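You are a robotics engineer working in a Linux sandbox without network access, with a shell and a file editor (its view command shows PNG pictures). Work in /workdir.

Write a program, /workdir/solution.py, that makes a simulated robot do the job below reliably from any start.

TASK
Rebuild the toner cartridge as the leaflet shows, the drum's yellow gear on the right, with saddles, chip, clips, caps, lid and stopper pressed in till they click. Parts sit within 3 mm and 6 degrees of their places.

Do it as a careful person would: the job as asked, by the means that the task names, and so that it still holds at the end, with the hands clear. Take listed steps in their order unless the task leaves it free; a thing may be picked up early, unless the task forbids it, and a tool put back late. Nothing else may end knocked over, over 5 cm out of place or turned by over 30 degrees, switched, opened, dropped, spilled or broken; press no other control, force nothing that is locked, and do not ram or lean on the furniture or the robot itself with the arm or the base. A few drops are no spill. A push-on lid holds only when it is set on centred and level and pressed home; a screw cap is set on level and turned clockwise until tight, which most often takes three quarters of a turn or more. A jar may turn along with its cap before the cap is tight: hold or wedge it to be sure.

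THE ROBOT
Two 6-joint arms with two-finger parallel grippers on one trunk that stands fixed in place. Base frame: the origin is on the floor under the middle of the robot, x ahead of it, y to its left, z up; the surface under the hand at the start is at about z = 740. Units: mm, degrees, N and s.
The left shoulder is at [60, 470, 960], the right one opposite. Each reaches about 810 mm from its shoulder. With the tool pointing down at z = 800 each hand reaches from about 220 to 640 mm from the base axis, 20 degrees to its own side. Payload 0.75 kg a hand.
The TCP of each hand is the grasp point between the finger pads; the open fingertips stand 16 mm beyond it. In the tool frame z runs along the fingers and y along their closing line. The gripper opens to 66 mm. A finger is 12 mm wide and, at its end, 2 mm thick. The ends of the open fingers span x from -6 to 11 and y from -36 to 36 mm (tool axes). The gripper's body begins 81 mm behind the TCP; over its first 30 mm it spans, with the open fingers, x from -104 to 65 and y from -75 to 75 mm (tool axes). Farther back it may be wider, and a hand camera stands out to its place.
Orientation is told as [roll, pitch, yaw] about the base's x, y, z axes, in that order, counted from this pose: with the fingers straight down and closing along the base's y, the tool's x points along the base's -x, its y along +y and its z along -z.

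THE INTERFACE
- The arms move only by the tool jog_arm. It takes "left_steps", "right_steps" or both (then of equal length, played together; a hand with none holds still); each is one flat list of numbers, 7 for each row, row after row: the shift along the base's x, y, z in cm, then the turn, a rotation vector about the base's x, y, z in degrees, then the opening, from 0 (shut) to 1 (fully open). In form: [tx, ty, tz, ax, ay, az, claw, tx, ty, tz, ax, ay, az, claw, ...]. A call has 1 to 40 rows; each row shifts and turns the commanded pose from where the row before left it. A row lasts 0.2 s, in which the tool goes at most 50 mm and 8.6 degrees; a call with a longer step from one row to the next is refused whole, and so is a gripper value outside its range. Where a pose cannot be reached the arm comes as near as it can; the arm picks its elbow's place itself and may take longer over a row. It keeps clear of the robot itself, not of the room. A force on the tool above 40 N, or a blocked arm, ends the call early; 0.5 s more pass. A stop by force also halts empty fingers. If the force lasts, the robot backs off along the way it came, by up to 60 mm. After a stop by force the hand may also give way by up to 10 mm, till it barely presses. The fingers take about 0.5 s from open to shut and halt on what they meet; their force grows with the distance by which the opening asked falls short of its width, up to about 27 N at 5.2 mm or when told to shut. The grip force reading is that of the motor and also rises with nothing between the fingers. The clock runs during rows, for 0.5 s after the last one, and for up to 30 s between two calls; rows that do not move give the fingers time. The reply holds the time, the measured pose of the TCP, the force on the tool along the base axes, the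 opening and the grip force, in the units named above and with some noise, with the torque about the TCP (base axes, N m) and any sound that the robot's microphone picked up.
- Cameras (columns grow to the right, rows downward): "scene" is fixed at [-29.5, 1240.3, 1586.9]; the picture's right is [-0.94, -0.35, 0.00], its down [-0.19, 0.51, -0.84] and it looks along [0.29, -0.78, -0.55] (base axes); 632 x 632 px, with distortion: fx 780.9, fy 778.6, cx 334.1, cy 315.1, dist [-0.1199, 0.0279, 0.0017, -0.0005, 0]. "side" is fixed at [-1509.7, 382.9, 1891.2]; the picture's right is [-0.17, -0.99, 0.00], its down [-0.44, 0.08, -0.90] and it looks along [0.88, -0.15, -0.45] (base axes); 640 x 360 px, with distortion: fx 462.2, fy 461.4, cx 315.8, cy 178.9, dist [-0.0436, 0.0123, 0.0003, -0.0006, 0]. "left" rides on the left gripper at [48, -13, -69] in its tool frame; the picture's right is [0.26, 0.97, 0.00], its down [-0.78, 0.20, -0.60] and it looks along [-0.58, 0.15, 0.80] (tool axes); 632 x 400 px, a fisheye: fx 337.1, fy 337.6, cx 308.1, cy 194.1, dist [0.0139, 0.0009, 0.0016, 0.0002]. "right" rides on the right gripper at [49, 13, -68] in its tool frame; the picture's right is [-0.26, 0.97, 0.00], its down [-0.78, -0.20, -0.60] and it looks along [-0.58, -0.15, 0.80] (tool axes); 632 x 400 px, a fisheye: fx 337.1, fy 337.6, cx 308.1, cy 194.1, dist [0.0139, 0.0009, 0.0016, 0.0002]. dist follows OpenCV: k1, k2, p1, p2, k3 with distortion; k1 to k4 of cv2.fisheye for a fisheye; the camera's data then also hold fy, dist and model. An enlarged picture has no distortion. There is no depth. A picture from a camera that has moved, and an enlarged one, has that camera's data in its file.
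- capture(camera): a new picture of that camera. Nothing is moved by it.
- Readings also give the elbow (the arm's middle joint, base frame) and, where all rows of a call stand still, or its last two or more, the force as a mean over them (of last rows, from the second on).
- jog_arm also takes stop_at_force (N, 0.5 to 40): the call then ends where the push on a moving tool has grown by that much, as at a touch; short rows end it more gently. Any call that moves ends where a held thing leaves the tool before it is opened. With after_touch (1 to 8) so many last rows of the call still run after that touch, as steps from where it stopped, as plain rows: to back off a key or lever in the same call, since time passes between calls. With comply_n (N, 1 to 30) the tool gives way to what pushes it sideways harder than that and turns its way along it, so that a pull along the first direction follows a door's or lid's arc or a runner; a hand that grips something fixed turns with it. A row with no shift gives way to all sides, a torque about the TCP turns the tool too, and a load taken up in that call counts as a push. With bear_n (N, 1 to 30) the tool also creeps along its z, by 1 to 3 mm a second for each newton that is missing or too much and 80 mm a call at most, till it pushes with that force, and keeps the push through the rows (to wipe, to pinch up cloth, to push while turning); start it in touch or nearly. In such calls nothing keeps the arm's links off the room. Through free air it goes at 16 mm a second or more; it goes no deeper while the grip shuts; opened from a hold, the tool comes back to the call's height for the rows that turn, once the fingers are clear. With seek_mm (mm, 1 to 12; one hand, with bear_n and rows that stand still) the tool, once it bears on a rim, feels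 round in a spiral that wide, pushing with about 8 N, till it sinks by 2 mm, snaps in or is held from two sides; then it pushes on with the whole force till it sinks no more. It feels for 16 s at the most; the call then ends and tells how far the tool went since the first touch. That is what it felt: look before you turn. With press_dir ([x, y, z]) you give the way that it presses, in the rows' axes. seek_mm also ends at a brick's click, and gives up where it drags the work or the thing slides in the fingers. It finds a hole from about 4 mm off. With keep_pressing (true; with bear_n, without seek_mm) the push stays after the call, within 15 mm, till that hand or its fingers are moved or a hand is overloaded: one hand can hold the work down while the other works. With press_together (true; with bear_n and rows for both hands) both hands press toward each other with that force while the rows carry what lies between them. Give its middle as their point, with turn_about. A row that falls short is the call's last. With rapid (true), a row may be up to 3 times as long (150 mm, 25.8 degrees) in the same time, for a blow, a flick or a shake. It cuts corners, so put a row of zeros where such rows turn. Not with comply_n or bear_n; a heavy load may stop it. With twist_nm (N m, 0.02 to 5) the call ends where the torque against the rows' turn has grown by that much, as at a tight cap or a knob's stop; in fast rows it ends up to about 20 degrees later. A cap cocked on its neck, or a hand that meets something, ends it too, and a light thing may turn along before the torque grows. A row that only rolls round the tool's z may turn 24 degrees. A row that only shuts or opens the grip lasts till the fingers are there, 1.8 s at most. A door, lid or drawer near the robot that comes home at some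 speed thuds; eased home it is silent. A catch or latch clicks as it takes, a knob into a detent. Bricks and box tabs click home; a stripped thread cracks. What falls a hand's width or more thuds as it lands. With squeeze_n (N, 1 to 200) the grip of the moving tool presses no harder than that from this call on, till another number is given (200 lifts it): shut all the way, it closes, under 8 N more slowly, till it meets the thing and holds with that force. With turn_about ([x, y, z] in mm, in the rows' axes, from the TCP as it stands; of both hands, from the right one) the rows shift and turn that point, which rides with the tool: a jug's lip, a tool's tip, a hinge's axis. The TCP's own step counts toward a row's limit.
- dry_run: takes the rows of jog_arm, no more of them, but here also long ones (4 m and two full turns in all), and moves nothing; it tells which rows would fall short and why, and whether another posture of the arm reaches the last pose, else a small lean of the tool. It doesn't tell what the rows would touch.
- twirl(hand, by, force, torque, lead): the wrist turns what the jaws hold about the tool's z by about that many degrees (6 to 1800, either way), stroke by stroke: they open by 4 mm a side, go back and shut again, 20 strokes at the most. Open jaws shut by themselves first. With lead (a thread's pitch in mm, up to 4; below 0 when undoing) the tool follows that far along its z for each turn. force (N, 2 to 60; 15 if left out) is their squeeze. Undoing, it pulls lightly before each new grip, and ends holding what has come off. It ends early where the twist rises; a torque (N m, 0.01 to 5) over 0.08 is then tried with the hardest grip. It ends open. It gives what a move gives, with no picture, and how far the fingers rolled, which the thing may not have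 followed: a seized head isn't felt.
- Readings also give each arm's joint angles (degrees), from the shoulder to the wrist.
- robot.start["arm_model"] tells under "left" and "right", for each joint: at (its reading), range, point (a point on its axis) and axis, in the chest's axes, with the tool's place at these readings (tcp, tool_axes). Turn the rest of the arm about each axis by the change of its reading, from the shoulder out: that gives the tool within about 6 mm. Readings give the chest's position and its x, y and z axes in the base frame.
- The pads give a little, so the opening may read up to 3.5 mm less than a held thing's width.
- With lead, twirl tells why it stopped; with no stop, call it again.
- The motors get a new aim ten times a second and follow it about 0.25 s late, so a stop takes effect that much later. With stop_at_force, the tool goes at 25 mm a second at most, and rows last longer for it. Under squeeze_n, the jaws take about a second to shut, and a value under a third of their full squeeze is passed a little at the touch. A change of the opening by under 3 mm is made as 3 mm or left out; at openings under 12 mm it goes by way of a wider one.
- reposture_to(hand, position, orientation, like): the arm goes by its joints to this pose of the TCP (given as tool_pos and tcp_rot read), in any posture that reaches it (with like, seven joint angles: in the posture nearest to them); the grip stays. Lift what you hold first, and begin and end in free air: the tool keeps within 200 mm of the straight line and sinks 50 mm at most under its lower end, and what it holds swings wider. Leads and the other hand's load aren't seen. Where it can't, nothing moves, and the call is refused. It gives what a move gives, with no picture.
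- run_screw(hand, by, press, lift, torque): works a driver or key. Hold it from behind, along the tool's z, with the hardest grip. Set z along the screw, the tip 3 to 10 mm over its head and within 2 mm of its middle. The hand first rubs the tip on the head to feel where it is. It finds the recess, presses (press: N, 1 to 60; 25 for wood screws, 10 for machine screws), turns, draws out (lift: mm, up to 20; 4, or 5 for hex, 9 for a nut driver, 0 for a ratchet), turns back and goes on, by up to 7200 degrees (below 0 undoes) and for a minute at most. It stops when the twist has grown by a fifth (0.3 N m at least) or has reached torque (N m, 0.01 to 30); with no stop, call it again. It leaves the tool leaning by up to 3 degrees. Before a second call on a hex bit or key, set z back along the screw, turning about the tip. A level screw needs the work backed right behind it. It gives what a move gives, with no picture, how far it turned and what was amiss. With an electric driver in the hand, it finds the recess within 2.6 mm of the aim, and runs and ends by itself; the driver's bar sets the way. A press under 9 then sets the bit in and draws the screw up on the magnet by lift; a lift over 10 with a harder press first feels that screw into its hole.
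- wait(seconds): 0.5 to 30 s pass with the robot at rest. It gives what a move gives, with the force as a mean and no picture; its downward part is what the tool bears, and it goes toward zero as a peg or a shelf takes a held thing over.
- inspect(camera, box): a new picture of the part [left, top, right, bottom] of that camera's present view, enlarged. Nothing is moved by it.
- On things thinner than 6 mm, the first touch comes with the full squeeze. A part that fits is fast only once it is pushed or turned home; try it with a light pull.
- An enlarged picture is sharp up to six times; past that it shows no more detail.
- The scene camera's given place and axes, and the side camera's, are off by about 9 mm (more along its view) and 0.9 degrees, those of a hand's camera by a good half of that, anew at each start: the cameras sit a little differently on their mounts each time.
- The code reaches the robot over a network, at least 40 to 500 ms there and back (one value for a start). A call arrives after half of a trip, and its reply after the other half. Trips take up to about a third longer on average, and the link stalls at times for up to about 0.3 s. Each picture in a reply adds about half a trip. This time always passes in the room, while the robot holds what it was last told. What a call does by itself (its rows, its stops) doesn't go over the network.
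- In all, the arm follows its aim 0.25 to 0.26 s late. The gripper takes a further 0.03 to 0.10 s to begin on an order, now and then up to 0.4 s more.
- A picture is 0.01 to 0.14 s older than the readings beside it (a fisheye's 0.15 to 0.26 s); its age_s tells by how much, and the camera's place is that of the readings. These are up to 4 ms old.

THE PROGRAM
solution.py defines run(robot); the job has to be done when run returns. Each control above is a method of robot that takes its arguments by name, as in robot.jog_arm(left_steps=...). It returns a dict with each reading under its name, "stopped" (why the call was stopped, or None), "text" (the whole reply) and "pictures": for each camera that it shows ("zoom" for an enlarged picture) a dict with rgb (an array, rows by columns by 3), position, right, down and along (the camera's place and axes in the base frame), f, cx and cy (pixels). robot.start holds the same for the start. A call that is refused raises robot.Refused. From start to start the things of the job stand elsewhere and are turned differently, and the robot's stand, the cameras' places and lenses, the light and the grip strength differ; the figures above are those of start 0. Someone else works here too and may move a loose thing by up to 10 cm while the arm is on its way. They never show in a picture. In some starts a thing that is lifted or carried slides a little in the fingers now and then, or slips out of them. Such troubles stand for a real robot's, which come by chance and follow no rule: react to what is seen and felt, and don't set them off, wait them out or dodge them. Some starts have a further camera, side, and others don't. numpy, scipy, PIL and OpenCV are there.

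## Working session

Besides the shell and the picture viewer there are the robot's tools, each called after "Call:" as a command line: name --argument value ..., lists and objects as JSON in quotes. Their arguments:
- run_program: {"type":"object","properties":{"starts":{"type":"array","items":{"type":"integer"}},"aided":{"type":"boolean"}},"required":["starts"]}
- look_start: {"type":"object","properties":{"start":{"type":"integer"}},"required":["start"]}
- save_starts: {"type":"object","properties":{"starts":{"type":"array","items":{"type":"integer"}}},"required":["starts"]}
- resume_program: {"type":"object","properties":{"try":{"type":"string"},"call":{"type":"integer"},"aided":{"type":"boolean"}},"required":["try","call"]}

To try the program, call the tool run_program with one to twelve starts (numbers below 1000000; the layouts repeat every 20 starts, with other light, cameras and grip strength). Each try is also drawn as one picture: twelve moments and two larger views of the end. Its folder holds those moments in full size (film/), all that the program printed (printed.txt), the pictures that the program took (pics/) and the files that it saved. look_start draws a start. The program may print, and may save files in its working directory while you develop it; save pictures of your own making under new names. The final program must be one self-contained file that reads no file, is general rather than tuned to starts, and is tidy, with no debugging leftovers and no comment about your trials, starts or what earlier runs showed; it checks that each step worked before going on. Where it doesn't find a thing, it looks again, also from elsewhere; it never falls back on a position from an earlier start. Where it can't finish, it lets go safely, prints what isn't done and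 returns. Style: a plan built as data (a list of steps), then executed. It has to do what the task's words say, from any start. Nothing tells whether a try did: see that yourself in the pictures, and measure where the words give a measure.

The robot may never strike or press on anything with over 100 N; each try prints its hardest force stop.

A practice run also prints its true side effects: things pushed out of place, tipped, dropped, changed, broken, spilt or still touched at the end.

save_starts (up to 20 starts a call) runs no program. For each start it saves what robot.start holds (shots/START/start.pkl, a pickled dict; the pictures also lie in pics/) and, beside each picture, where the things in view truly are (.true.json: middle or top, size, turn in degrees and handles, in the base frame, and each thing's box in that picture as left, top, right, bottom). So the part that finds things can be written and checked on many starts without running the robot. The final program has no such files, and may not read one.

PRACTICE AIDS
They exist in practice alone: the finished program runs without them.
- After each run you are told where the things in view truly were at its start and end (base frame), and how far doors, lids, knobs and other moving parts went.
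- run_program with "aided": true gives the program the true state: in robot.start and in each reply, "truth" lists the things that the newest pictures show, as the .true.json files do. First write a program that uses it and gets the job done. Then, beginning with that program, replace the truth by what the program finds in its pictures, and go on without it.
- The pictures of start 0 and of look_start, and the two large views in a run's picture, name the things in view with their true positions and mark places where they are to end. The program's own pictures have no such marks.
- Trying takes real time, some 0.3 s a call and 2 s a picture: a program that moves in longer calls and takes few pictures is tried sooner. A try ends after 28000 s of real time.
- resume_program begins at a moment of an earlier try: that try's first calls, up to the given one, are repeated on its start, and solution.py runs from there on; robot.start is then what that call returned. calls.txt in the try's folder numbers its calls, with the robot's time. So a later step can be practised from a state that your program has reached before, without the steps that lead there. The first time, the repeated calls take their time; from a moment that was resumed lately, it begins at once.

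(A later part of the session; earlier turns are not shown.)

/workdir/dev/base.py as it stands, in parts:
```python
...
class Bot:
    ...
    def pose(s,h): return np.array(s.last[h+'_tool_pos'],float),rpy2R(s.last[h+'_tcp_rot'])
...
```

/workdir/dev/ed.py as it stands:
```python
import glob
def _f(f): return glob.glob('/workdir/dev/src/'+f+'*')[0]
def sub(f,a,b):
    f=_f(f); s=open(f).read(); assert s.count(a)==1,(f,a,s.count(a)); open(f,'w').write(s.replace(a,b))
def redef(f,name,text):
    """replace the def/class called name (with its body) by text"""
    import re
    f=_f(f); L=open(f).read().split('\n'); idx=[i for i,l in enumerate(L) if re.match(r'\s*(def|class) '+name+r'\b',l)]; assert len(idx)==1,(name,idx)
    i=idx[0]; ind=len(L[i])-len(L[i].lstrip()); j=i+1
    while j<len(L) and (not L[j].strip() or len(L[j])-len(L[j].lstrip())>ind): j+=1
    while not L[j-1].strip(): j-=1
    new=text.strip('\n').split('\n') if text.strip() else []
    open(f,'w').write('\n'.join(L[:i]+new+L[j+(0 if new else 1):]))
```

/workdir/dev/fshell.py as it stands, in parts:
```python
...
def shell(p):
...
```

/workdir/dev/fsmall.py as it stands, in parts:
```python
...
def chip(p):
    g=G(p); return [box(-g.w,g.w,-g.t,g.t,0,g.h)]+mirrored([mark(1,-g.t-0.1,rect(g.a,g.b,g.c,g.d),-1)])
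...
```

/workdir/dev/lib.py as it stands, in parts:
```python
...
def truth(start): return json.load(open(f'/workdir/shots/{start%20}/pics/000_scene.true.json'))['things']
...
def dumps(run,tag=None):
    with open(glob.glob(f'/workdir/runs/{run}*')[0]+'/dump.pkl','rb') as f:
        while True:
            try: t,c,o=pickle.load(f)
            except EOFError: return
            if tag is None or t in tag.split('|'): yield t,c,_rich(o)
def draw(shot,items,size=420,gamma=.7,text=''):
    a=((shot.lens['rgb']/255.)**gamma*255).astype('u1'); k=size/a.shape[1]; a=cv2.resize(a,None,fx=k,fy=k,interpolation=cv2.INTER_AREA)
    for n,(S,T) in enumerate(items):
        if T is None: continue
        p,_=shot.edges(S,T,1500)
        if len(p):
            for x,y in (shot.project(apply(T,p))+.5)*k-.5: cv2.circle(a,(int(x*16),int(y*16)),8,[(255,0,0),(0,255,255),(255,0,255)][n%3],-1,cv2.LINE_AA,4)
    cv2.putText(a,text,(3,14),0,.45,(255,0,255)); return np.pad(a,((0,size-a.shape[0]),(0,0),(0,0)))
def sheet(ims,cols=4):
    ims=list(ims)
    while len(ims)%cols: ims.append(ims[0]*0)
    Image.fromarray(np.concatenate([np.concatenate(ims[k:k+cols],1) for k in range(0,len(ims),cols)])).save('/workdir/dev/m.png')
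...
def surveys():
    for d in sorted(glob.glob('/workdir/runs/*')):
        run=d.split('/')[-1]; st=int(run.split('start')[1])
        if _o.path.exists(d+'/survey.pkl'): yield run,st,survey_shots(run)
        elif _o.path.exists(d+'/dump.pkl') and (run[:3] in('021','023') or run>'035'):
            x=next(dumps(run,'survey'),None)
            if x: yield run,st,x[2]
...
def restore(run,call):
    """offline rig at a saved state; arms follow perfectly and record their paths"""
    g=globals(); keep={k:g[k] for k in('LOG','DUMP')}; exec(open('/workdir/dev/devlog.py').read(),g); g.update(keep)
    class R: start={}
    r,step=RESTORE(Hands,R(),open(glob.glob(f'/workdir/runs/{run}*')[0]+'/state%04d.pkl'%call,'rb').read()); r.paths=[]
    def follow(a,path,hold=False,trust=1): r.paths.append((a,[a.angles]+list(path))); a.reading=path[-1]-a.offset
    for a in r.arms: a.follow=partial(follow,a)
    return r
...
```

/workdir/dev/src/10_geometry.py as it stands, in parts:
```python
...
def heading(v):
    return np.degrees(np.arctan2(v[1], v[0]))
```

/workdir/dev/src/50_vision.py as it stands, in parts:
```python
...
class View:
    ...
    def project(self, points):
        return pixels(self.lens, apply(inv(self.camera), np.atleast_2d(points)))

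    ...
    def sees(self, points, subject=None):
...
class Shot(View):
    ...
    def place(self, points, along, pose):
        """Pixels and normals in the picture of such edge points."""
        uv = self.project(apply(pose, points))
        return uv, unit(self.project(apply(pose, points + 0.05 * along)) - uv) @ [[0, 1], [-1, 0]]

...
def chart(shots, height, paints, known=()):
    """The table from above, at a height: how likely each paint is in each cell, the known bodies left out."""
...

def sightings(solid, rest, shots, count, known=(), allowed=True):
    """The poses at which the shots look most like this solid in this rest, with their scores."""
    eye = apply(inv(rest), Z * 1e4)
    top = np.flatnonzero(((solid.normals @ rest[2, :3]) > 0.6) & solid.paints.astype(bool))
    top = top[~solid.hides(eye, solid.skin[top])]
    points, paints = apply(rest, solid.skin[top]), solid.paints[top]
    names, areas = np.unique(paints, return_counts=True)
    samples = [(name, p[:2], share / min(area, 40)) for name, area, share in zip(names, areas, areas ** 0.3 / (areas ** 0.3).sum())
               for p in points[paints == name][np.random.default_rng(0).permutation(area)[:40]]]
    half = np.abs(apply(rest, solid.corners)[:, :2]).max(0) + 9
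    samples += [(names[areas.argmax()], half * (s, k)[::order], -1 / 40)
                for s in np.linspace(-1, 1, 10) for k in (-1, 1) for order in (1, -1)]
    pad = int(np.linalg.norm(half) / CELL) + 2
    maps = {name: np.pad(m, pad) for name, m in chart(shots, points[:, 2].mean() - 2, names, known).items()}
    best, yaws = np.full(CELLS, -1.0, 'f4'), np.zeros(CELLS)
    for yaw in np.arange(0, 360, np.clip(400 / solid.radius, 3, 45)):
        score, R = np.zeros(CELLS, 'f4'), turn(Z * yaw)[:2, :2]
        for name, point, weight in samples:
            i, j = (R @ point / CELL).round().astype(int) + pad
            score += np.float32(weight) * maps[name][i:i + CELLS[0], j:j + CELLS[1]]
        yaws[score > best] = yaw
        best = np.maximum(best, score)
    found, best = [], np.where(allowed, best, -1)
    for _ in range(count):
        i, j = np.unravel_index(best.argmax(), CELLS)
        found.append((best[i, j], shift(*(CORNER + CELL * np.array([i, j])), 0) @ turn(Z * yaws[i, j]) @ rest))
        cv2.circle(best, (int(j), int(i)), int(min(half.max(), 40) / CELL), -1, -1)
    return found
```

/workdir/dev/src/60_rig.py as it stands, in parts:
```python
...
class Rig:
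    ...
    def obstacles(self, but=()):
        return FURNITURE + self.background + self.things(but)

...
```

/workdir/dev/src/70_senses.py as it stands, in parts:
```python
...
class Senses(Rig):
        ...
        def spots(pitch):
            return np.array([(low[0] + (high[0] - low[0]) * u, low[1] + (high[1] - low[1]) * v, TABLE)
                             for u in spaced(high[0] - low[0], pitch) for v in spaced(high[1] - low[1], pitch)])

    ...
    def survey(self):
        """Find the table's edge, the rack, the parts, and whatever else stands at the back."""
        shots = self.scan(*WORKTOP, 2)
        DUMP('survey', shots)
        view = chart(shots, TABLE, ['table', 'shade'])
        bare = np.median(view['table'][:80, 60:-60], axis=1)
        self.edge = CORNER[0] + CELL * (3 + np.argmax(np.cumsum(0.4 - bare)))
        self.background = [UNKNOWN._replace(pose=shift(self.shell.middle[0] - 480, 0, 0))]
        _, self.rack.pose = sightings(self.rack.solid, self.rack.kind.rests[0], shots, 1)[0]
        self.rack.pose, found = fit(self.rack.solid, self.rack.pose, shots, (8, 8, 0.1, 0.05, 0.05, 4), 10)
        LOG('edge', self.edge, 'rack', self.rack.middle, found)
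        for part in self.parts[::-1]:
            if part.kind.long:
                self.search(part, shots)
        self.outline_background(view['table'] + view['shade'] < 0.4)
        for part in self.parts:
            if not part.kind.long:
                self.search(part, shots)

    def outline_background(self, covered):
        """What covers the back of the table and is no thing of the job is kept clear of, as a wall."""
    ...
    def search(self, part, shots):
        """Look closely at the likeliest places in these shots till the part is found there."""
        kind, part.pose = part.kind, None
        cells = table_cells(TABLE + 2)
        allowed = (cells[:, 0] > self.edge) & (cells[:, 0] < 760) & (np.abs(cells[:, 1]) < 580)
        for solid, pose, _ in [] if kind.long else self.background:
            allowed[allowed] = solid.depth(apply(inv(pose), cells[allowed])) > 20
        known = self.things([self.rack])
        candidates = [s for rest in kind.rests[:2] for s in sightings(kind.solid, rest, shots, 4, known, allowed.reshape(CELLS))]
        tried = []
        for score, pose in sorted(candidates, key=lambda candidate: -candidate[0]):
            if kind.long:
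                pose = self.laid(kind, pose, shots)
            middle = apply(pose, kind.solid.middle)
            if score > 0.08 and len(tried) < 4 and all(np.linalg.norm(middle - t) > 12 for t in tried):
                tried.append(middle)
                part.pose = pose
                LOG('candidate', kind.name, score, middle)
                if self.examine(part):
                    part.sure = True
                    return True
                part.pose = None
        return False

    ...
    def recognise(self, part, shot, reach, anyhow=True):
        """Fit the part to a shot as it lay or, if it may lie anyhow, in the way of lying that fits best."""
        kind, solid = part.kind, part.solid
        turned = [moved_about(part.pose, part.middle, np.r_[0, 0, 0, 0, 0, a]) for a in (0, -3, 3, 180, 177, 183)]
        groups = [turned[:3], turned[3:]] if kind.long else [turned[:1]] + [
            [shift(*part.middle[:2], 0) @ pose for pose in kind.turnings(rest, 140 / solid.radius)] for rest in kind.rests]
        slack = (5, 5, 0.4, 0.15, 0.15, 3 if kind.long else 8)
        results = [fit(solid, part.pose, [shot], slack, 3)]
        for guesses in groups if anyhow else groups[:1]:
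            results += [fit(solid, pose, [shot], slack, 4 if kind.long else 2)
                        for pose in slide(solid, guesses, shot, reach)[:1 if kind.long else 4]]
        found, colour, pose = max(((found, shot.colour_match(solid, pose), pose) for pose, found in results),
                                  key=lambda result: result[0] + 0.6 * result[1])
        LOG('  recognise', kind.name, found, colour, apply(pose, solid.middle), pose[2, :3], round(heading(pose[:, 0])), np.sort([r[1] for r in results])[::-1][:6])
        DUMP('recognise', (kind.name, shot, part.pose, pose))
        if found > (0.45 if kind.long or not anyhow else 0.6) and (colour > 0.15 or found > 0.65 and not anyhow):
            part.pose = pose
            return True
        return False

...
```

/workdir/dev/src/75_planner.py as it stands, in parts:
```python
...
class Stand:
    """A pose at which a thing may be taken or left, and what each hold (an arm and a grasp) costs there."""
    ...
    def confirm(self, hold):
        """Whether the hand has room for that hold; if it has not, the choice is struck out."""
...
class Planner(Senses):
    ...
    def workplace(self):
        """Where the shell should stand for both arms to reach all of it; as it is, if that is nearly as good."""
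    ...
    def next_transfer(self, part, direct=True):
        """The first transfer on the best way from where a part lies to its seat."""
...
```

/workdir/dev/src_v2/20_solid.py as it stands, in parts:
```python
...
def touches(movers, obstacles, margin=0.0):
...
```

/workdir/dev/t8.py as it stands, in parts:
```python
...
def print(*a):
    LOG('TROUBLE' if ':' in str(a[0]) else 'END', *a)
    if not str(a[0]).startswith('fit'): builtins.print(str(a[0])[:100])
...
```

```bash
cd /workdir; cat dev/src/80_hands*; cat dev/lib.py
```

```text
# ---------------------------------------------------------------- taking, leaving and fitting

TIP = np.array([[3, 0, 14.0]])
# Where beside its seat, as the pictures have it, a part is tried in turn.
TRIES = [(0, 0), (0, 0), (1, 0), (-1, 0), (0, 1), (0, -1)]


class Hands(Planner):
    """The rig, able to move things."""
    under_way = None

    def grip(self, arm, opening):
        arm.opening = opening
        arm.play(STILL * 3)

    def room(self, part, tool, width):
        """How wide the fingers may open round a part there."""
        around = self.obstacles([part])
        return min(FULL_GAP, width + next((play for play in (12, 9, 7, 5) if not touches(fingers(tool, width + play), around, 1)), 3.5))

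    def move(self, arm, goal, pace=8.0):
        arm.follow(arm.line(arm.tool, goal, pace))

    def close_in(self, arm, goal, way):
        """Go on along the way to the goal; returns how far short of it the fingertips stay."""
        def short():
            return (apply(goal, TIP) - apply(arm.tool, TIP))[0] @ way

        arm.advance(way * short())
        if 1 < short() < 3:
            arm.advance(way * short())
        LOG('    close in', short(), (apply(arm.tool, TIP) - apply(goal, TIP))[0])
        return short()

    def take(self, part, transfer):
        """Close the hand on a part, after a last look at it from just above."""
        arm, grasp, planned = transfer.arm, transfer.grasp, part.pose
        self.park(arm.twin)
        arm.opening, part.sure = self.room(part, planned @ grasp, transfer.width), False
        self.travel(arm, planned @ grasp @ shift(-Z * BACK))
        if not self.recognise(part, self.shoot(arm, bounds(part.solid, planned, 12)), 6, anyhow=False):
            raise Trouble('the %s is not where it was' % part.name)
        goal = part.pose @ grasp
        LOG('  take', part.name, arm.hand, arm.opening, step_between(planned @ grasp, goal))
        arm.approach(goal @ shift(-Z * 20), goal[:3, 2], TIP, 0.9)
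        if self.close_in(arm, goal, goal[:3, 2]) > 3:
            arm.relax()
            raise Trouble('the fingers met something beside the %s' % part.name)
        self.grip(arm, 0)
        LOG('    gripped', arm.gap, transfer.width, step_between(goal, arm.tool))
        if not transfer.width - 3.5 < arm.gap < transfer.width + 2:
            self.release(arm, part, max(arm.gap, transfer.width))
            raise Trouble('the fingers missed the %s' % part.name)
        arm.held, arm.grasp = part, grasp @ shift((inv(goal) @ arm.tool)[:3, 3] * (1, 0, 1))

    def release(self, arm, part, width):
        self.things()
        arm.held = None
        self.grip(arm, self.room(part, arm.tool, width))
        self.move(arm, arm.tool @ shift(-Z * 15), 4)
        self.move(arm, arm.tool @ shift(Z * (15 - BACK)))

    def in_hand(self, arm, shots):
        """A model of the held part as the shots have it between the fingers, where it may have slid or turned."""
        part, tool = arm.held, arm.tool
        model = Model(part.solid, tool @ inv(arm.grasp), (2.5, 0.7, 1.5, 1.5, 4, 1.5), tool[:3, :3])
        pose, found = best_fit(model, [], shots, 3)
        LOG('    in hand', part.name, found, step_between(inv(tool) @ model.pose @ shift(part.solid.middle), inv(tool) @ pose @ shift(part.solid.middle)), arm.gap)
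        DUMP('hand', [(part.name, shot, model.pose, pose) for shot in shots])
        return model._replace(pose=pose) if found > 0.35 else model

    def check_grasp(self, arm):
        self.things()
        shot = self.shoot(arm, bounds(arm.held.solid, arm.held.pose, 8))
        arm.grasp = inv(self.in_hand(arm, [shot]).pose) @ arm.tool

    def put_down(self, part, transfer):
        arm = transfer.arm
        self.travel(arm, shift(Z * LIFT) @ transfer.end @ arm.grasp)
        self.check_grasp(arm)
        goal = transfer.end @ arm.grasp
        arm.approach(shift(Z * 9) @ goal, -Z, TIP, 3)
        self.close_in(arm, shift(-Z) @ goal, -Z)
        self.release(arm, part, transfer.width)
        part.pose, part.sure = shift(*(part.middle - apply(transfer.end, part.solid.middle))[:2], 0) @ transfer.end, True

    def watch(self, part, eyes, model_of):
        """Look at a part at the shell from these arms, and fit the shell and a model of the part to their shots.
        Sets the shell's pose as the first camera has it; returns the part's pose and the share of its edges found."""
        self.things()
        shell = Model(self.shell.solid, self.shell.pose, (4, 4, 0.7, 0.2, 0.2, 1))
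        turned = [moved_about(shell.pose, self.shell.middle, np.r_[0, 0, 0, Z * angle]) for angle in (-1.5, 0, 1.5)]
        shots = [self.shoot(eye, bounds(part.solid, part.pose, 14 if part.kind.long else 36)) for eye in eyes]
        seen = [best_fit(shell, slide(shell.solid, turned, shot, 10)[:2], [shot], 2.5)[0] for shot in shots]
        LOG('    shell', *[step_between(shell.pose, pose) for pose in seen])
        DUMP('shell', [('shell', shot, shell.pose, pose) for shot, pose in zip(shots, seen)])
        for shot, pose in zip(shots, seen):
            shot.camera = seen[0] @ inv(pose) @ shot.camera
        (pose, found), result = fit_all([shell._replace(pose=seen[0]), model_of(shots)], shots, 2, loose=True)
        LOG('    joint', found, result[1], step_between(shell.pose, pose))
        if found < 0.4:
            raise Trouble('the shell is not where it was')
        self.shell.pose = pose
        return result

    def watch_held(self, arm, eyes):
        pose, found = self.watch(arm.held, eyes, partial(self.in_hand, arm))
        if found < 0.35:
            raise Trouble('the %s cannot be made out in the hand' % arm.held.name)
        arm.grasp = inv(pose) @ arm.tool

    def observer(self, arm, part):
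        """Bring the other arm's camera to watch the part; a list of that arm, if it can."""
        self.things()
        own = unit(part.middle - (arm.tool @ arm.mount)[:3, 3])

        def alike(other, poses):
            return 2 * (unit(part.middle - (poses @ other.mount)[:, :3, 3]) @ own) ** 2

        ends = part.solid.skin[np.abs(part.solid.skin[:, 0]) > 85] if part.kind.long else part.solid.skin
        top = apply(part.pose, thinned(ends, 24))
        other = self.face([arm.twin], top, (260, 320) if part.kind.long else (170, 230, 290), (15, 30, 45), [part], alike, 0.8)
        LOG('    observer', other is not None)
        return [other] if other else []

    def insert(self, part, transfer):
        """Bring the held part to its seat, press it home if it is one that clicks, and let go."""
        arm, seat = transfer.arm, shift(-Z * part.drop) @ inv(self.place) @ transfer.end
        self.shell.sure = False

        def above(height, aside=(0, 0)):
            return self.shell.pose @ shift(*aside, height) @ seat @ arm.grasp

        def miss():
            return apply(inv(self.shell.pose) @ arm.tool @ inv(arm.grasp), part.ends) - apply(seat, part.ends)

        def check_room():
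            low = above(part.drop + 4)
            if arm.strain(low) == np.inf or touches(arm.bodies(arm.solve(low), arm.gap), self.obstacles([part])):
                raise Trouble('the %s sits askew in the fingers' % part.name)

        self.travel(arm, above(LIFT + part.drop))
        self.watch_held(arm, [arm])
        check_room()
        self.move(arm, above(part.entry + 11), 6)
        eyes = [arm] + self.observer(arm, part)
        for aside in TRIES:
            self.watch_held(arm, eyes)
            check_room()
            arm.approach(above(part.entry + 3.5, aside), -Z, apply(inv(arm.grasp), part.ends), 0.8 if part.kind.long else 0.6)
            lead, arm.clicked = arm.aim - arm.angles, False
            arm.advance(-Z * (miss()[:, 2].mean() - (part.entry - 3 if part.push else part.drop - 0.5)))
            LOG('  down', aside, miss().ravel())
            if part.push:
                self.press(arm, lead)
                LOG('  pressed', arm.clicked, miss().ravel())
                if not arm.clicked and miss()[:, 2].max() < part.entry - 2.5:
                    self.press(arm, self.grip_higher(arm, transfer.width))
                    LOG('  pressed', arm.clicked, miss().ravel())
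            else:
                if miss()[:, 2].mean() > part.drop + 1:
                    arm.advance(-Z * min(miss()[:, 2].mean() - part.drop, 4))
                arm.relax()
                self.watch_held(arm, eyes)
                LOG('  rests', miss().ravel())
            if arm.clicked if part.push else miss()[:, 2].max() < (part.entry + part.drop) / 2:
                break
            self.move(arm, shift(Z * (part.entry + 11 - miss()[:, 2].min())) @ arm.tool, 4)
        else:
            raise Trouble('the %s does not go into its place' % part.name)
        if part.push:
            self.shell.pose = self.shell.pose @ shift(*miss().mean(0)[:2], 0)
            self.merge(part)
        self.release(arm, part, transfer.width)
        if not part.push:
            self.check_seat(part, seat, eyes)
            self.merge(part)

    def check_seat(self, part, seat, eyes):
        """See that a part that was only laid in has sunk into its seat at both ends."""
        def lying(shots):
            model = Model(part.solid, self.shell.pose @ seat, (2, 2, 2, 3, 3, 3))
            raised = [self.shell.pose @ moved_about(seat, apply(seat, part.solid.middle), np.r_[0, 0, (a + b) / 2, 0, np.degrees((a - b) / 250), 0])
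                      for a, b in product((0, part.entry / 2, part.entry), repeat=2) if a or b]
            return model._replace(pose=best_fit(model, raised, shots, 3)[0])

        part.pose = self.shell.pose @ seat
        part.pose, found = self.watch(part, eyes, lying)
        miss = apply(inv(self.shell.pose) @ part.pose, part.ends) - apply(seat, part.ends)
        LOG('  seated', found, miss.ravel())
        part.sure = found > 0.5
        if not part.sure or np.linalg.norm(miss, axis=1).max() > 2.5:
            raise Trouble('the %s has not sunk into its seat' % part.name)

    def merge(self, part):
        """From now on the part counts as a piece of the shell."""
        part.fitted = True
        self.shell.solid = Solid(self.shell.solid.pieces + [p._replace(a=apply(part.seat, p.a), b=apply(part.seat, p.b))
                                                            for p in part.solid.pieces], 1.5)

    def grip_higher(self, arm, width):
        """Take a part that stands in its place anew, a little higher up. Returns the joints' lead downward."""
        self.things()
        part, tool = arm.held, arm.tool
        self.grip(arm, self.room(part, tool, width))
        arm.approach(shift(Z * 3) @ tool, -Z, TIP, 1.0)
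        lead = arm.aim - arm.angles
        self.grip(arm, 0)
        arm.grasp = inv(part.pose) @ arm.tool
        LOG('    higher', step_between(tool, arm.tool), arm.gap)
        return lead

    def press(self, arm, lead):
        """Push the held part straight down, ever harder till it clicks, and ease off."""
        contact, part = arm.tool, arm.held
        for force in range(4, part.push + 1, 4):
            if arm.clicked:
                break
            self.things()
            level = shift(Z * (arm.tool - contact)[2, 3]) @ contact
            arm.command([arm.solve(level) + lead + arm.yielding(part.middle, -Z * force)] * 3)
            LOG('    press', force, (apply(arm.tool, TIP) - apply(contact, TIP))[0], np.array(arm.reply[arm.hand + '_contact_force']), arm.gap)
        arm.relax()

    def carry(self, part, direct=True):
        """Make the next transfer of a part on its way to its seat."""
        transfer = self.next_transfer(part, direct)
        self.under_way = part, transfer
        self.take(part, transfer)
        self.move(transfer.arm, shift(Z * LIFT) @ transfer.arm.tool, 6)
        self.check_grasp(transfer.arm)
        (self.insert if transfer.final else self.put_down)(part, transfer)
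        self.under_way = None

    def position_shell(self):
        """Slide the shell to where both arms reach it, after clearing its way."""
        shell, self.place = self.shell, self.workplace()
        LOG('workplace', shell.pose[:3, 3], self.place[:3, 3])
        if self.place is shell.pose:
            return
        for part in self.parts:
            if not part.fitted and touches([part.body], self.track(self.place), 10):
                self.carry(part, direct=False)
        around = self.obstacles([shell])
        start, end = (Stand(self.arms, shell.kind, pose, around + [Body(shell.solid, pose)]) for pose in (shell.pose, self.place))
        start.shun(shell.failed)
        _, chain = cheapest_chain(start, [], end, True)
        if chain:
            transfer = self.transfer_of(shell.kind, chain)
            self.under_way = shell, transfer
            self.take(shell, transfer)
            self.move(transfer.arm, self.place @ transfer.grasp, 6)
            self.release(transfer.arm, shell, transfer.width)
            self.under_way = None
            self.find_shell()
        self.place = shell.pose

    def install(self, part):
        """Bring a part into its seat, by way of the table if it has to be taken anew."""
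        for _ in range(4):
            if not part.fitted:
                self.catch_up()
                self.position_shell()
                self.carry(part)
        if not part.fitted:
            raise Trouble('the %s does not come to lie as it should' % part.name)

    def recover(self):
        """After trouble: put back what is still held, and draw the hands up from the table."""
        part, transfer = self.under_way or (None, None)
        for arm in self.arms:
            self.grip(arm, arm.opening)
            if arm.held and (arm.gap < 0.6 or part is self.shell or part.fitted):
                self.release(arm, part, transfer.width)
            if apply(arm.tool, TIP)[0, 2] < TABLE + 70:
                self.move(arm, shift(Z * LIFT) @ arm.tool if arm.held else arm.tool @ shift(-Z * BACK), 6)
        if part:
            if transfer.arm.held:
                self.put_down(part, transfer._replace(end=transfer.start))
            part.failed.append(transfer)
        self.under_way, self.shell.sure = None, False

    def withdraw(self):
        for arm in self.arms:
            self.park(arm)
import glob as _g, os as _o
for _f in sorted(_g.glob('/workdir/dev/src/*.py')): exec(compile(open(_f).read(),_f,'exec'))
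import json,pickle,glob,time,sys
from PIL import Image, ImageDraw
np.set_printoptions(precision=2,suppress=True,linewidth=170)
def LOG(*a): print(*[round(float(x),2) if isinstance(x,(float,np.floating)) else x for x in a])
def survey_shots(run): return [Shot(l,c,[Body(FINGER,p,m) for p,m in sc]) for l,c,sc in pickle.load(open(f'/workdir/runs/{run}/survey.pkl','rb'))]
def truth(start): return json.load(open(f'/workdir/shots/{start%20}/pics/000_scene.true.json'))['things']
def mosaic(shots,h=742,res=2.0):
    g=np.mgrid[850:150:-res,700:-700:-res]; P=np.c_[g.reshape(2,-1).T,np.full(g[0].size,h)]; acc=0;W=1e-9
    for s in shots:
        w=(s.sees(P)*(300/np.linalg.norm(P-s.eye,axis=1))**16).reshape(g[0].shape)[...,None]
        acc=acc+w*cv2.remap(s.lens['rgb'],s.project(P).reshape(*g[0].shape,2).astype('f4'),None,1); W=W+w
    return (acc/W).astype('u1')
def DUMP(*a): pass
@cache
def solid_named(n):
    if isinstance(n,str): return KINDS[n].solid if n in KINDS else globals()[n]
    P=KINDS['shell'].solid.pieces
    for p in leaflet():
        if len(P)<n: P=P+[q._replace(a=apply(p.seat,q.a),b=apply(p.seat,q.b)) for q in p.solid.pieces]
    return Solid(P,1.5)
def _rich(o):
    if isinstance(o,dict) and o.get('shot'):
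        return Shot({k:(cv2.imdecode(v,1) if k=='rgb' else v) for k,v in o['lens'].items()},o['camera'],[Body(solid_named(n),p,m) for n,p,m in o['screens']])
    return [_rich(x) for x in o] if isinstance(o,list) else o
def dumps(run,tag=None):
    with open(glob.glob(f'/workdir/runs/{run}*')[0]+'/dump.pkl','rb') as f:
        while True:
            try: t,c,o=pickle.load(f)
            except EOFError: return
            if tag is None or t in tag.split('|'): yield t,c,_rich(o)
def draw(shot,items,size=420,gamma=.7,text=''):
    a=((shot.lens['rgb']/255.)**gamma*255).astype('u1'); k=size/a.shape[1]; a=cv2.resize(a,None,fx=k,fy=k,interpolation=cv2.INTER_AREA)
    for n,(S,T) in enumerate(items):
        if T is None: continue
        p,_=shot.edges(S,T,1500)
        if len(p):
            for x,y in (shot.project(apply(T,p))+.5)*k-.5: cv2.circle(a,(int(x*16),int(y*16)),8,[(255,0,0),(0,255,255),(255,0,255)][n%3],-1,cv2.LINE_AA,4)
    cv2.putText(a,text,(3,14),0,.45,(255,0,255)); return np.pad(a,((0,size-a.shape[0]),(0,0),(0,0)))
def sheet(ims,cols=4):
    ims=list(ims)
    while len(ims)%cols: ims.append(ims[0]*0)
    Image.fromarray(np.concatenate([np.concatenate(ims[k:k+cols],1) for k in range(0,len(ims),cols)])).save('/workdir/dev/m.png')
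NAME={'cartridge shell':'shell','toner auger':'auger','imaging drum':'drum','drum wiper':'wiper','drum cover':'cover','white roller saddle':'white saddle','blue roller saddle':'blue saddle','wiper clip':'clip','bearing cap':'cap','counter chip':'chip','hopper lid':'lid','hopper stopper':'stopper'}
def sub(f,a,b):
    f=glob.glob('/workdir/dev/src/'+f+'*')[0]; s=open(f).read(); assert s.count(a)==1,(f,a,s.count(a)); open(f,'w').write(s.replace(a,b))
def surveys():
    for d in sorted(glob.glob('/workdir/runs/*')):
        run=d.split('/')[-1]; st=int(run.split('start')[1])
        if _o.path.exists(d+'/survey.pkl'): yield run,st,survey_shots(run)
        elif _o.path.exists(d+'/dump.pkl') and (run[:3] in('021','023') or run>'035'):
            x=next(dumps(run,'survey'),None)
            if x: yield run,st,x[2]
def true_rest(t):
    k=KINDS[NAME.get(t['name'],t['name'])]; c=t['centre']
    rest=k.rests[0] if k.long or t['tilt']==0 and k.name in('clip','stopper') or t['tilt']==90 else k.rests[1]
    return k,(shift(0,0,16)@rest if k.rolls and c[2]>760 else rest)
def restore(run,call):
    """offline rig at a saved state; arms follow perfectly and record their paths"""
    g=globals(); keep={k:g[k] for k in('LOG','DUMP')}; exec(open('/workdir/dev/devlog.py').read(),g); g.update(keep)
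    class R: start={}
    r,step=RESTORE(Hands,R(),open(glob.glob(f'/workdir/runs/{run}*')[0]+'/state%04d.pkl'%call,'rb').read()); r.paths=[]
    def follow(a,path,hold=False,trust=1): r.paths.append((a,[a.angles]+list(path))); a.reading=path[-1]-a.offset
    for a in r.arms: a.follow=partial(follow,a)
    return r
def clearance(bodies,obst):
    return min(float(o.solid.depth(apply(inv(o.pose)@b.pose,b.solid.probes)).min()) for b in bodies for o in obst)
```

```bash
cd /workdir; export OMP_NUM_THREADS=1 OPENBLAS_NUM_THREADS=1; cat dev/rank.py; cat dev/show.sh dev/vd.py dev/pic.py; ls runs | tail -20; cat > /tmp/e.py <<'E'
exec(open('/workdir/dev/lib.py').read())
for run,st,shots in surveys():
    xs=np.arange(160,340,2.); ys=np.arange(-440,441,8.)
    P=np.array([(x,y,TABLE) for x in xs for y in ys])
    out=[]
    acc=np.zeros((len(xs),len(ys))); W=acc+1e-9
    for s in shots:
        a,b=(s.project(P+d*X).reshape(len(xs),len(ys),2).astype('f4') for d in(-4,4))
        g=np.linalg.norm(cv2.remap(s.image,a,None,1)-cv2.remap(s.image,b,None,1),axis=2)
        w=s.sees(P).reshape(g.shape); acc+=g*w; W+=w
    g=np.where(W>.5,acc/W,np.nan)
    m=np.nanmean(np.minimum(g,.15),1); md=np.nanmedian(g,1)
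    view = chart(shots, TABLE, ['table', 'shade'])
    bare = np.median(view['table'][:80, 60:-60], axis=1)
    old= CORNER[0] + CELL * (3 + np.argmax(np.cumsum(0.4 - bare)))
    print(run,st,'old',old,'mean',xs[np.nanargmax(m)],round(np.nanmax(m),3),round(np.nanmedian(m),3),'med',xs[np.nanargmax(md)],round(np.nanmax(md),3), 'cover',(W>.5).mean(1)[::15].round(2))
E
python3 /tmp/e.py 2>&1 | grep -v Warn
```

```text
exec(open('/workdir/dev/lib.py').read())
cells=table_cells(TABLE+2)
for run,st,shots in surveys():
    if len(sys.argv)>1 and int(run[:3])<int(sys.argv[1]): continue
    T=[t for t in truth(st) if t['name'] in NAME or t['name'] in KINDS]
    def body(t):
        k,rest=true_rest(t); c=t['centre']; return Body(k.solid,shift(c[0],c[1],0)@turn(Z*t['yaw'])@rest)
    view=chart(shots,TABLE,['table','shade']); bare=np.median(view['table'][:80,60:-60],axis=1); edge=CORNER[0]+CELL*(3+np.argmax(np.cumsum(0.4-bare)))
    sx=[t for t in T if t['name']=='cartridge shell'][0]['centre'][0]
    s='%s e%d '%(run[:3]+'_'+str(st),edge)
    for name in ['cover','wiper','lid','auger','drum','developer roller','charge roller','chip','white saddle','blue saddle','stopper','cap','clip']:
        k=KINDS[name]; mine=[np.array(t['centre'][:2]) for t in T if NAME.get(t['name'],t['name'])==name]
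        known=[body(t) for t in T if (n:=NAME.get(t['name'],t['name']))!=name and (n=='shell' or KINDS[n].long and not k.long)]
        allowed=(cells[:,0]>edge)&(cells[:,0]<(760 if k.long else sx+110))&(np.abs(cells[:,1])<580)
        C=sorted([c for rest in k.rests[:2] for c in sightings(k.solid,rest,shots,5,known,allowed.reshape(CELLS))],key=lambda c:-c[0])
        good=[[np.linalg.norm(apply(p,k.solid.middle)[:2]-m)<(25 if k.long else 14) for m in mine] for _,p in C]
        tr=min(max([c[0] for c,g in zip(C,good) if g[i]],default=0) for i in range(len(mine))); fa=max([c[0] for c,g in zip(C,good) if not any(g)],default=0)
        s+=' %s%02d/%02d%s'%(name[:3],tr*99,max(fa,0)*99,'!' if tr<fa+.03 else ' ')
    print(s,flush=True)
#!/bin/bash
# show.sh RUN [grep -v pattern]
cd /workdir; cat runs/$1*/log.txt | grep -v 'File\|~~' | grep -v "${2:-@@@}" | sed 's/  */ /g; s/\[ /[/g' | cut -c1-190
exec(open('/workdir/dev/lib.py').read())
run,tags,lo,hi=sys.argv[1],sys.argv[2],int(sys.argv[3]),int(sys.argv[4])
ims=[]
for t,c,o in dumps(run,tags):
    if lo<=c<=hi:
        for it in (o if isinstance(o[0],list) else [o]):
            n,shot,a,b=it[:4]
            ims.append(draw(shot,[(max((x.solid for x in shot.screens),key=lambda S:len(S.pieces)) if n=='shell' else KINDS[n].solid,b)] if len(sys.argv)<6 else [],text='%d %s %s'%(c,t,n)))
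sheet(ims[:16])
"""pic.py RUN LO HI: the program's pictures between these calls"""
import sys,glob
from PIL import Image,ImageDraw
d=glob.glob('/workdir/runs/%s*'%sys.argv[1])[0]; lo,hi=map(int,sys.argv[2:4])
calls=[int(l.split()[0]) for l in open(d+'/calls.txt') if l.split()[-1] in('inspect','capture')]
pics=sorted((p for p in glob.glob(d+'/pics/*.png') if int(p.split('/')[-1].split('_')[0])>0),key=lambda p:int(p.split('/')[-1].split('_')[0]))
print(len(calls),len(pics)); calls=calls[len(calls)-len(pics):]
S=[(c,p) for c,p in zip(calls,pics) if lo<=c<=hi][:12]; n=min(4,len(S)); k=1400//n if n>2 else 640
W=Image.new('RGB',(k*n,k*-(-len(S)//n)))
for i,(c,p) in enumerate(S):
    im=Image.open(p).convert('RGB').point(lambda v:255*(v/255)**.75); im.thumbnail((k,k)); ImageDraw.Draw(im).text((3,3),str(c),(255,0,255)); W.paste(im,(i%n*k,i//n*k))
W.save('/workdir/dev/m.png')
024_start16
025_start16
026_start16
027_start16
028_start16
029_start16
030_start16
031_start16
032_start16
033_start16
034_start16
035_start40
035_start41
035_start42
035_start43
036_start40
036_start41
036_start42
036_start43
037_start41
019_start16 16 old 197.5 mean 190.0 0.128 0.034 med 190.0 0.357 cover [0.62 0.68 0.79 1.   1.   1.  ]
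020_start20 20 old 247.5 mean 242.0 0.15 0.028 med 242.0 0.4 cover [0.7  0.82 0.97 1.   1.   1.  ]
020_start27 27 old 250.0 mean 242.0 0.126 0.023 med 242.0 0.344 cover [0.68 0.78 0.87 1.   1.   1.  ]
020_start30 30 old 245.0 mean 238.0 0.149 0.025 med 238.0 0.453 cover [0.55 0.71 0.87 0.89 1.   1.  ]
020_start31 31 old 245.0 mean 238.0 0.15 0.029 med 238.0 0.436 cover [0.67 0.8  0.88 1.   1.   1.  ]
020_start34 34 old 297.5 mean 290.0 0.114 0.027 med 296.0 0.188 cover [0.61 0.71 0.77 1.   1.   1.  ]
020_start38 38 old 292.5 mean 286.0 0.15 0.022 med 286.0 0.352 cover [0.64 0.68 0.84 1.   1.   1.  ]
021_start22 22 old 165.0 mean 246.0 0.15 0.028 med 246.0 0.352 cover [1. 1. 1. 1. 1. 1.]
021_start34 34 old 297.5 mean 290.0 0.135 0.031 med 292.0 0.317 cover [0.83 1.   1.   1.   1.   1.  ]
021_start38 38 old 292.5 mean 288.0 0.15 0.029 med 286.0 0.536 cover [0.98 0.99 1.   1.   1.   1.  ]
023_start16 16 old 195.0 mean 190.0 0.124 0.035 med 188.0 0.334 cover [0.92 0.99 1.   1.   1.   1.  ]
023_start22 22 old 252.5 mean 246.0 0.147 0.035 med 244.0 0.309 cover [0.99 1.   1.   1.   1.   1.  ]
023_start34 34 old 297.5 mean 292.0 0.14 0.029 med 292.0 0.355 cover [1. 1. 1. 1. 1. 1.]
036_start40 40 old 247.5 mean 240.0 0.15 0.03 med 242.0 0.463 cover [1. 1. 1. 1. 1. 1.]
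036_start41 41 old 205.0 mean 194.0 0.11 0.031 med 196.0 0.142 cover [1. 1. 1. 1. 1. 1.]
036_start42 42 old 250.0 mean 244.0 0.135 0.026 med 246.0 0.265 cover [1. 1. 1. 1. 1. 1.]
036_start43 43 old 295.0 mean 288.0 0.15 0.027 med 288.0 0.477 cover [1. 1. 1. 1. 1. 1.]
```

```bash
cd /workdir; export OMP_NUM_THREADS=1 OPENBLAS_NUM_THREADS=1; python3 - <<'E'
exec(open('/workdir/dev/ed.py').read())
sub('50','''def sightings(''','''def table_edge(shots):
    """The x along which the pictures change most: the table's front edge."""
    xs = np.arange(160, 340, 2.0)
    points = np.array([(x, y, TABLE) for x in xs for y in range(-440, 441, 8)])
    change, count = 0, 1e-6
    for shot in shots:
        before, behind = (cv2.remap(shot.image, shot.project(points + X * d).reshape(len(xs), -1, 2).astype('f4'), None, cv2.INTER_LINEAR)
                          for d in (-4, 4))
        seen = shot.sees(points).reshape(len(xs), -1)
        change += (seen * np.minimum(np.linalg.norm(before - behind, axis=2), 0.15)).sum(1)
        count += seen.sum(1)
    return xs[np.argmax(change / count)]


def sightings(''')
sub('70','''        view = chart(shots, TABLE, ['table', 'shade'])
        bare = np.median(view['table'][:80, 60:-60], axis=1)
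        self.edge = CORNER[0] + CELL * (3 + np.argmax(np.cumsum(0.4 - bare)))
''','''        self.edge = table_edge(shots) + 6
''')
sub('70',"self.outline_background(view['table'] + view['shade'] < 0.4)","self.outline_background(sum(chart(shots, TABLE, ['table', 'shade']).values()) < 0.4)")
sub('70',"len(tried) < 4","len(tried) < 6")
sub('70',"(colour > 0.15 or found > 0.65 and not anyhow)","(colour > 0.15 or found > 0.75 and colour > 0.03 or found > 0.65 and not anyhow)")
E
for s in 42 43; do dev/show.sh 036_start$s | awk -F'[][]' '$2>=100' | grep -v 'recognise\|calib\|solved' | head -40; ls runs/036_start$s; done
```

```text
[107] edge 250.0 rack [517.54 183.41 750.11] 0.39
[107] candidate cover 0.81 [667.54 -413.95 744.93]
[110] candidate wiper 0.36 [335.15 -382.63 745.95]
[112] candidate lid 0.63 [454.73 -465.01 750.65]
[114] candidate auger 0.54 [693.01 -177.44 746.48]
[116] candidate auger 0.54 [491.16 178.8 762.54]
[118] candidate drum 0.7 [636.4 261.88 751.94]
[120] candidate drum 0.33 [656.61 229.57 751.99]
[122] candidate drum 0.28 [609.57 304.27 752. ]
[124] candidate drum 0.24 [570.88 142.29 767.97]
[126] candidate developer roller 0.76 [542.88 185.63 762.97]
[128] candidate charge roller 0.72 [440.05 172.26 761.94]
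[130] background {-300: 690, -240: 690, -180: 690, -120: 690, -60: 690, 0: 710, 60: 710, 120: 690, 180: 650, 240: 650, 340: 570}
[130] candidate chip 0.38 [400. -80. 751.]
[132] candidate white saddle 0.46 [332.5 10. 747.5]
[134] candidate blue saddle 0.89 [405. -25. 747.5]
[136] candidate stopper 0.91 [387.5 -357.5 750.45]
[138] candidate cap 0.81 [342.5 -155. 750.45]
[140] candidate cap 0.8 [312.5 -87.5 750.45]
[142] candidate clip 0.37 [360. -102.5 746.5]
[144] candidate clip 0.3 [402.5 -222.5 746.5]
[146] STATE 2
[146] STEP 2 fit the chip
[149] find shell 0.67 [0.27 -0.39 0.32 -0.1 -0.09 0.03]
[184] candidate drum 0.68 [636.63 260.59 751.89]
[187] workplace [553.85 -133.85 740. ] [400. -90. 740.]
[187] TROUBLE fit the chip: no grasp takes the chip from where it lies to its place
[189] STEP 2 fit the chip
[192] find shell 0.68 [-0.21 0.33 0.07 -0.09 -0.07 0.03]
[192] workplace [553.64 -133.53 740. ] [400. -90. 740.]
[192] TROUBLE fit the chip: no grasp takes the chip from where it lies to its place
[194] STEP 2 fit the chip
[196] find shell 0.67 [-0.23 -0.1 -0.05 -0.05 -0.05 -0.01]
[196] workplace [553.41 -133.63 740. ] [400. -90. 740.]
[196] TROUBLE fit the chip: no grasp takes the chip from where it lies to its place
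[198] STEP 2 fit the chip
[200] find shell 0.68 [0.17 0.27 0.16 0.01 -0.05 -0.04]
[200] workplace [553.58 -133.36 740. ] [400. -90. 740.]
[200] TROUBLE fit the chip: no grasp takes the chip from where it lies to its place
[202] STEP 2 fit the chip
calls.txt
dump.pkl
film
film.png
log.txt
pics
printed.txt
solution.py
state0069.pkl
state0146.pkl
state0222.pkl
[109] edge 295.0 rack [531.3 320.98 750.01] 0.45
[109] candidate cover 0.97 [691.93 -424.33 744.8 ]
[112] candidate wiper 0.41 [402.87 -419.54 745.95]
[114] candidate lid 0.76 [508.35 -307.09 750.51]
[116] candidate auger 0.84 [507.35 311.87 762.55]
[118] candidate drum 0.69 [604.95 347.87 767.97]
[120] candidate developer roller 0.78 [556.04 330.03 763. ]
[122] candidate charge roller 0.81 [458.61 293.94 761.97]
[124] background {-240: 650, -180: 650, -120: 650, -60: 650, 0: 650, 60: 650, 120: 650}
[124] candidate chip 0.48 [385. 32.5 751. ]
[126] candidate white saddle 0.82 [350. 22.5 747.5]
[128] candidate blue saddle 0.93 [425. 140. 747.5]
[130] candidate stopper 0.92 [440. -265. 750.45]
[132] candidate cap 0.84 [357.5 -92.5 750.45]
[134] candidate cap 0.81 [307.5 132.5 750.45]
[136] candidate clip 0.7 [417.5 -97.5 746.5]
[138] candidate clip 0.68 [400. -60. 746.5]
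[140] STATE 2
[140] STEP 2 fit the chip
[142] find shell 0.64 [-0.4 -0.02 0.11 0.21 0.19 0.15]
[142] workplace [537.56 8.81 740. ] [420. 0. 740.]
[142] TROUBLE fit the chip: no grasp takes the chip from where it lies to its place
[144] STEP 2 fit the chip
[146] find shell 0.64 [0.05 -0.45 0. 0.16 0.15 -0.03]
[146] workplace [537.61 8.36 740. ] [420. 0. 740.]
[146] TROUBLE fit the chip: no grasp takes the chip from where it lies to its place
[148] STEP 2 fit the chip
[150] find shell 0.65 [-0.07 0.4 0.02 0.23 0.14 -0.05]
[150] workplace [537.54 8.77 740. ] [420. 0. 740.]
[150] TROUBLE fit the chip: no grasp takes the chip from where it lies to its place
[152] STEP 2 fit the chip
[154] find shell 0.65 [0.24 -0.05 0.09 0.23 0.17 0.05]
[154] workplace [537.78 8.71 740. ] [420. 0. 740.]
[154] TROUBLE fit the chip: no grasp takes the chip from where it lies to its place
[156] STEP 2 fit the chip
[158] find shell 0.65 [-0.09 -0.35 -0.09 0.18 0.13 -0.01]
[158] workplace [537.69 8.36 740. ] [420. 0. 740.]
[158] TROUBLE fit the chip: no grasp takes the chip from where it lies to its place
[160] STEP 2 fit the chip
[162] find shell 0.66 [0.25 0.19 -0.01 0.28 0.09 0.02]
calls.txt
dump.pkl
film
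film.png
log.txt
pics
printed.txt
solution.py
state0075.pkl
state0140.pkl
state0176.pkl
```

```bash
cd /workdir; export OMP_NUM_THREADS=1 OPENBLAS_NUM_THREADS=1; cat > /tmp/c.py <<'E'
exec(open('/workdir/dev/lib.py').read())
for run,call in (('036_start42',222),('036_start43',140)):
    r=restore(run,call); r.place=r.workplace(); chip=r.parts[0]
    print(run,chip.pose, r.place[:3,3], r.shell.pose[:3,3], heading(r.shell.pose[:,0]))
    around=r.obstacles([chip])
    start=Stand(r.arms,chip.kind,chip.pose,around,tight=touches([chip.body], [Body(FOOTPRINT, r.shell.pose)]))
    end=Stand(r.arms,chip.kind,r.place@chip.seat,FURNITURE+[Body(r.shell.solid,r.place)],tight=True)
    sp=r.spots(chip); print('spots',len(sp))
    for nm,s in(('start',start),('end',end)):
        f=np.isfinite(s.best).sum(); ok=[h for h in np.flatnonzero(np.isfinite(s.best)) if any(s.confirm(h) for _ in range(1))]
        print(nm,f,len(ok))
    t=time.time()
    try: print(r.next_transfer(chip,False).end[:3,3])
    except Trouble as e: print(e)
    print(time.time()-t)
E
python3 /tmp/c.py; dev/show.sh 036_start42 | awk -F'[][]' '$2>=116 && $2<=126' | grep 'recogn\|cand'
```

```text
036_start42 [[ -0.37  -0.    -0.93 410.65]
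 [ -0.93   0.     0.37 -85.66]
 [  0.     1.    -0.   743.92]
 [  0.     0.     0.     1.  ]] [400. -90. 740.] [ 553.38 -133.37  740.  ] -106.64086249524533
spots 960
start 38 38
end 483 83
no grasp takes the chip from where it lies to its place
1.0293219089508057
036_start43 [[  0.12   0.99  -0.   385.99]
 [  0.99  -0.12   0.    34.14]
 [  0.    -0.    -1.   761.95]
 [  0.     0.     0.     1.  ]] [420.   0. 740.] [537.96   8.83 740.  ] -86.4370354853604
spots 960
start 298 251
end 430 71
no grasp takes the chip from where it lies to its place
1.3354778289794922
[116] recognise auger 0.36 0.74 [692.53 -178.29 746.5 ] [0. 0. 1.] 87 [0.36 0.35 0.35]
[116] candidate auger 0.54 [491.16 178.8 762.54]
[118] recognise auger 0.73 0.49 [491.27 178.96 762.48] [-0. 0. 1.] -83 [0.73 0.67 0.66]
[118] candidate drum 0.7 [636.4 261.88 751.94]
[120] recognise drum 0.44 0.88 [637.09 262.53 751.54] [-0. 0. 1.] -58 [0.52 0.44 0.41]
[120] candidate drum 0.33 [656.61 229.57 751.99]
[122] recognise drum 0.4 0.23 [653.13 237.14 751.91] [0. 0. 1.] -58 [0.4 0.37 0.36]
[122] candidate drum 0.28 [609.57 304.27 752. ]
[124] recognise drum 0.29 0.23 [618.05 291.82 751.9 ] [0. -0. 1.] 123 [0.29 0.24 0.19]
[124] candidate drum 0.24 [570.88 142.29 767.97]
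[126] recognise drum 0.34 0.0 [575.25 124.13 768.04] [0. -0. 1.] 7 [0.34 0.24 0.18]
[126] candidate developer roller 0.76 [542.88 185.63 762.97]
```

```bash
cd /workdir; export OMP_NUM_THREADS=1 OPENBLAS_NUM_THREADS=1; cat > /tmp/c.py <<'E'
exec(open('/workdir/dev/lib.py').read())
for s in range(20):
    print(s,[(t['name'][:6],np.round(t['centre']).tolist(),round(t['yaw']),t['tilt']) for t in truth(s) if 'chip' in t['name']])
ims=[]
for run in ('036_start40','036_start41','036_start42','036_start43'):
    for t,c,o in dumps(run,'recognise'):
        if o[0] in('chip',) and c<200 or (o[0]=='drum' and run.endswith('42') and c in(120,187)):
            ims.append(draw(o[1],[],text=run+str(c)));ims.append(draw(o[1],[(KINDS[o[0]].solid,o[3])]))
sheet(ims[:16])
E
python3 /tmp/c.py; for s in 40 41 42 43; do grep -a 'recognise chip' runs/036_start$s/log.txt | head -3; done
```

```text
0 [('counte', [406.0, 145.0, 744.0], 63, 90)]
1 [('counte', [359.0, 77.0, 744.0], 129, 90)]
2 [('counte', [395.0, -87.0, 744.0], 68, 90)]
3 [('counte', [389.0, 31.0, 751.0], -97, 0)]
4 [('counte', [372.0, -11.0, 744.0], -129, 90)]
5 [('counte', [355.0, 37.0, 744.0], -174, 90)]
6 [('counte', [410.0, -151.0, 751.0], -65, 0)]
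7 [('counte', [386.0, 140.0, 744.0], 94, 90)]
8 [('counte', [381.0, -86.0, 744.0], 132, 90)]
9 [('counte', [373.0, -73.0, 744.0], 175, 90)]
10 [('counte', [367.0, 26.0, 744.0], -135, 90)]
11 [('counte', [435.0, 40.0, 744.0], 110, 90)]
12 [('counte', [313.0, -93.0, 744.0], 137, 90)]
13 [('counte', [393.0, 33.0, 744.0], 166, 90)]
14 [('counte', [402.0, -25.0, 751.0], -77, 0)]
15 [('counte', [393.0, 34.0, 744.0], -5, 90)]
16 [('counte', [262.0, -16.0, 744.0], 178, 90)]
17 [('counte', [398.0, 73.0, 751.0], -82, 0)]
18 [('counte', [443.0, -80.0, 744.0], 52, 90)]
19 [('counte', [335.0, 74.0, 744.0], -18, 90)]
[146]   recognise chip 0.76 0.61 [408.12 145.08 743.85] [-0. -1. -0.] -116 [0.76 0.76 0.76 0.76 0.71 0.71]
[129]   recognise chip 0.81 0.75 [361.68  77.9  743.88] [ 0. -1. -0.] -51 [0.81 0.81 0.81 0.71 0.71 0.71]
[154]   recognise chip 0.82 0.46 [361.42  78.98 743.82] [ 0. -1. -0.] -51 [0.82 0.8 ]
[247]   recognise chip 0.71 0.96 [339.52 166.73 750.88] [-0.  0.  1.] -24 [0.71 0.71]
[132]   recognise chip 0.74 0.69 [400.42 -81.63 743.84] [ 0.  1. -0.] -112 [0.8  0.79 0.74 0.74 0.54 0.41]
[126]   recognise chip 0.9 1.0 [385.91  34.15 750.95] [ 0. -0. -1.] 83 [0.9  0.89 0.89 0.85 0.81 0.81]
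```

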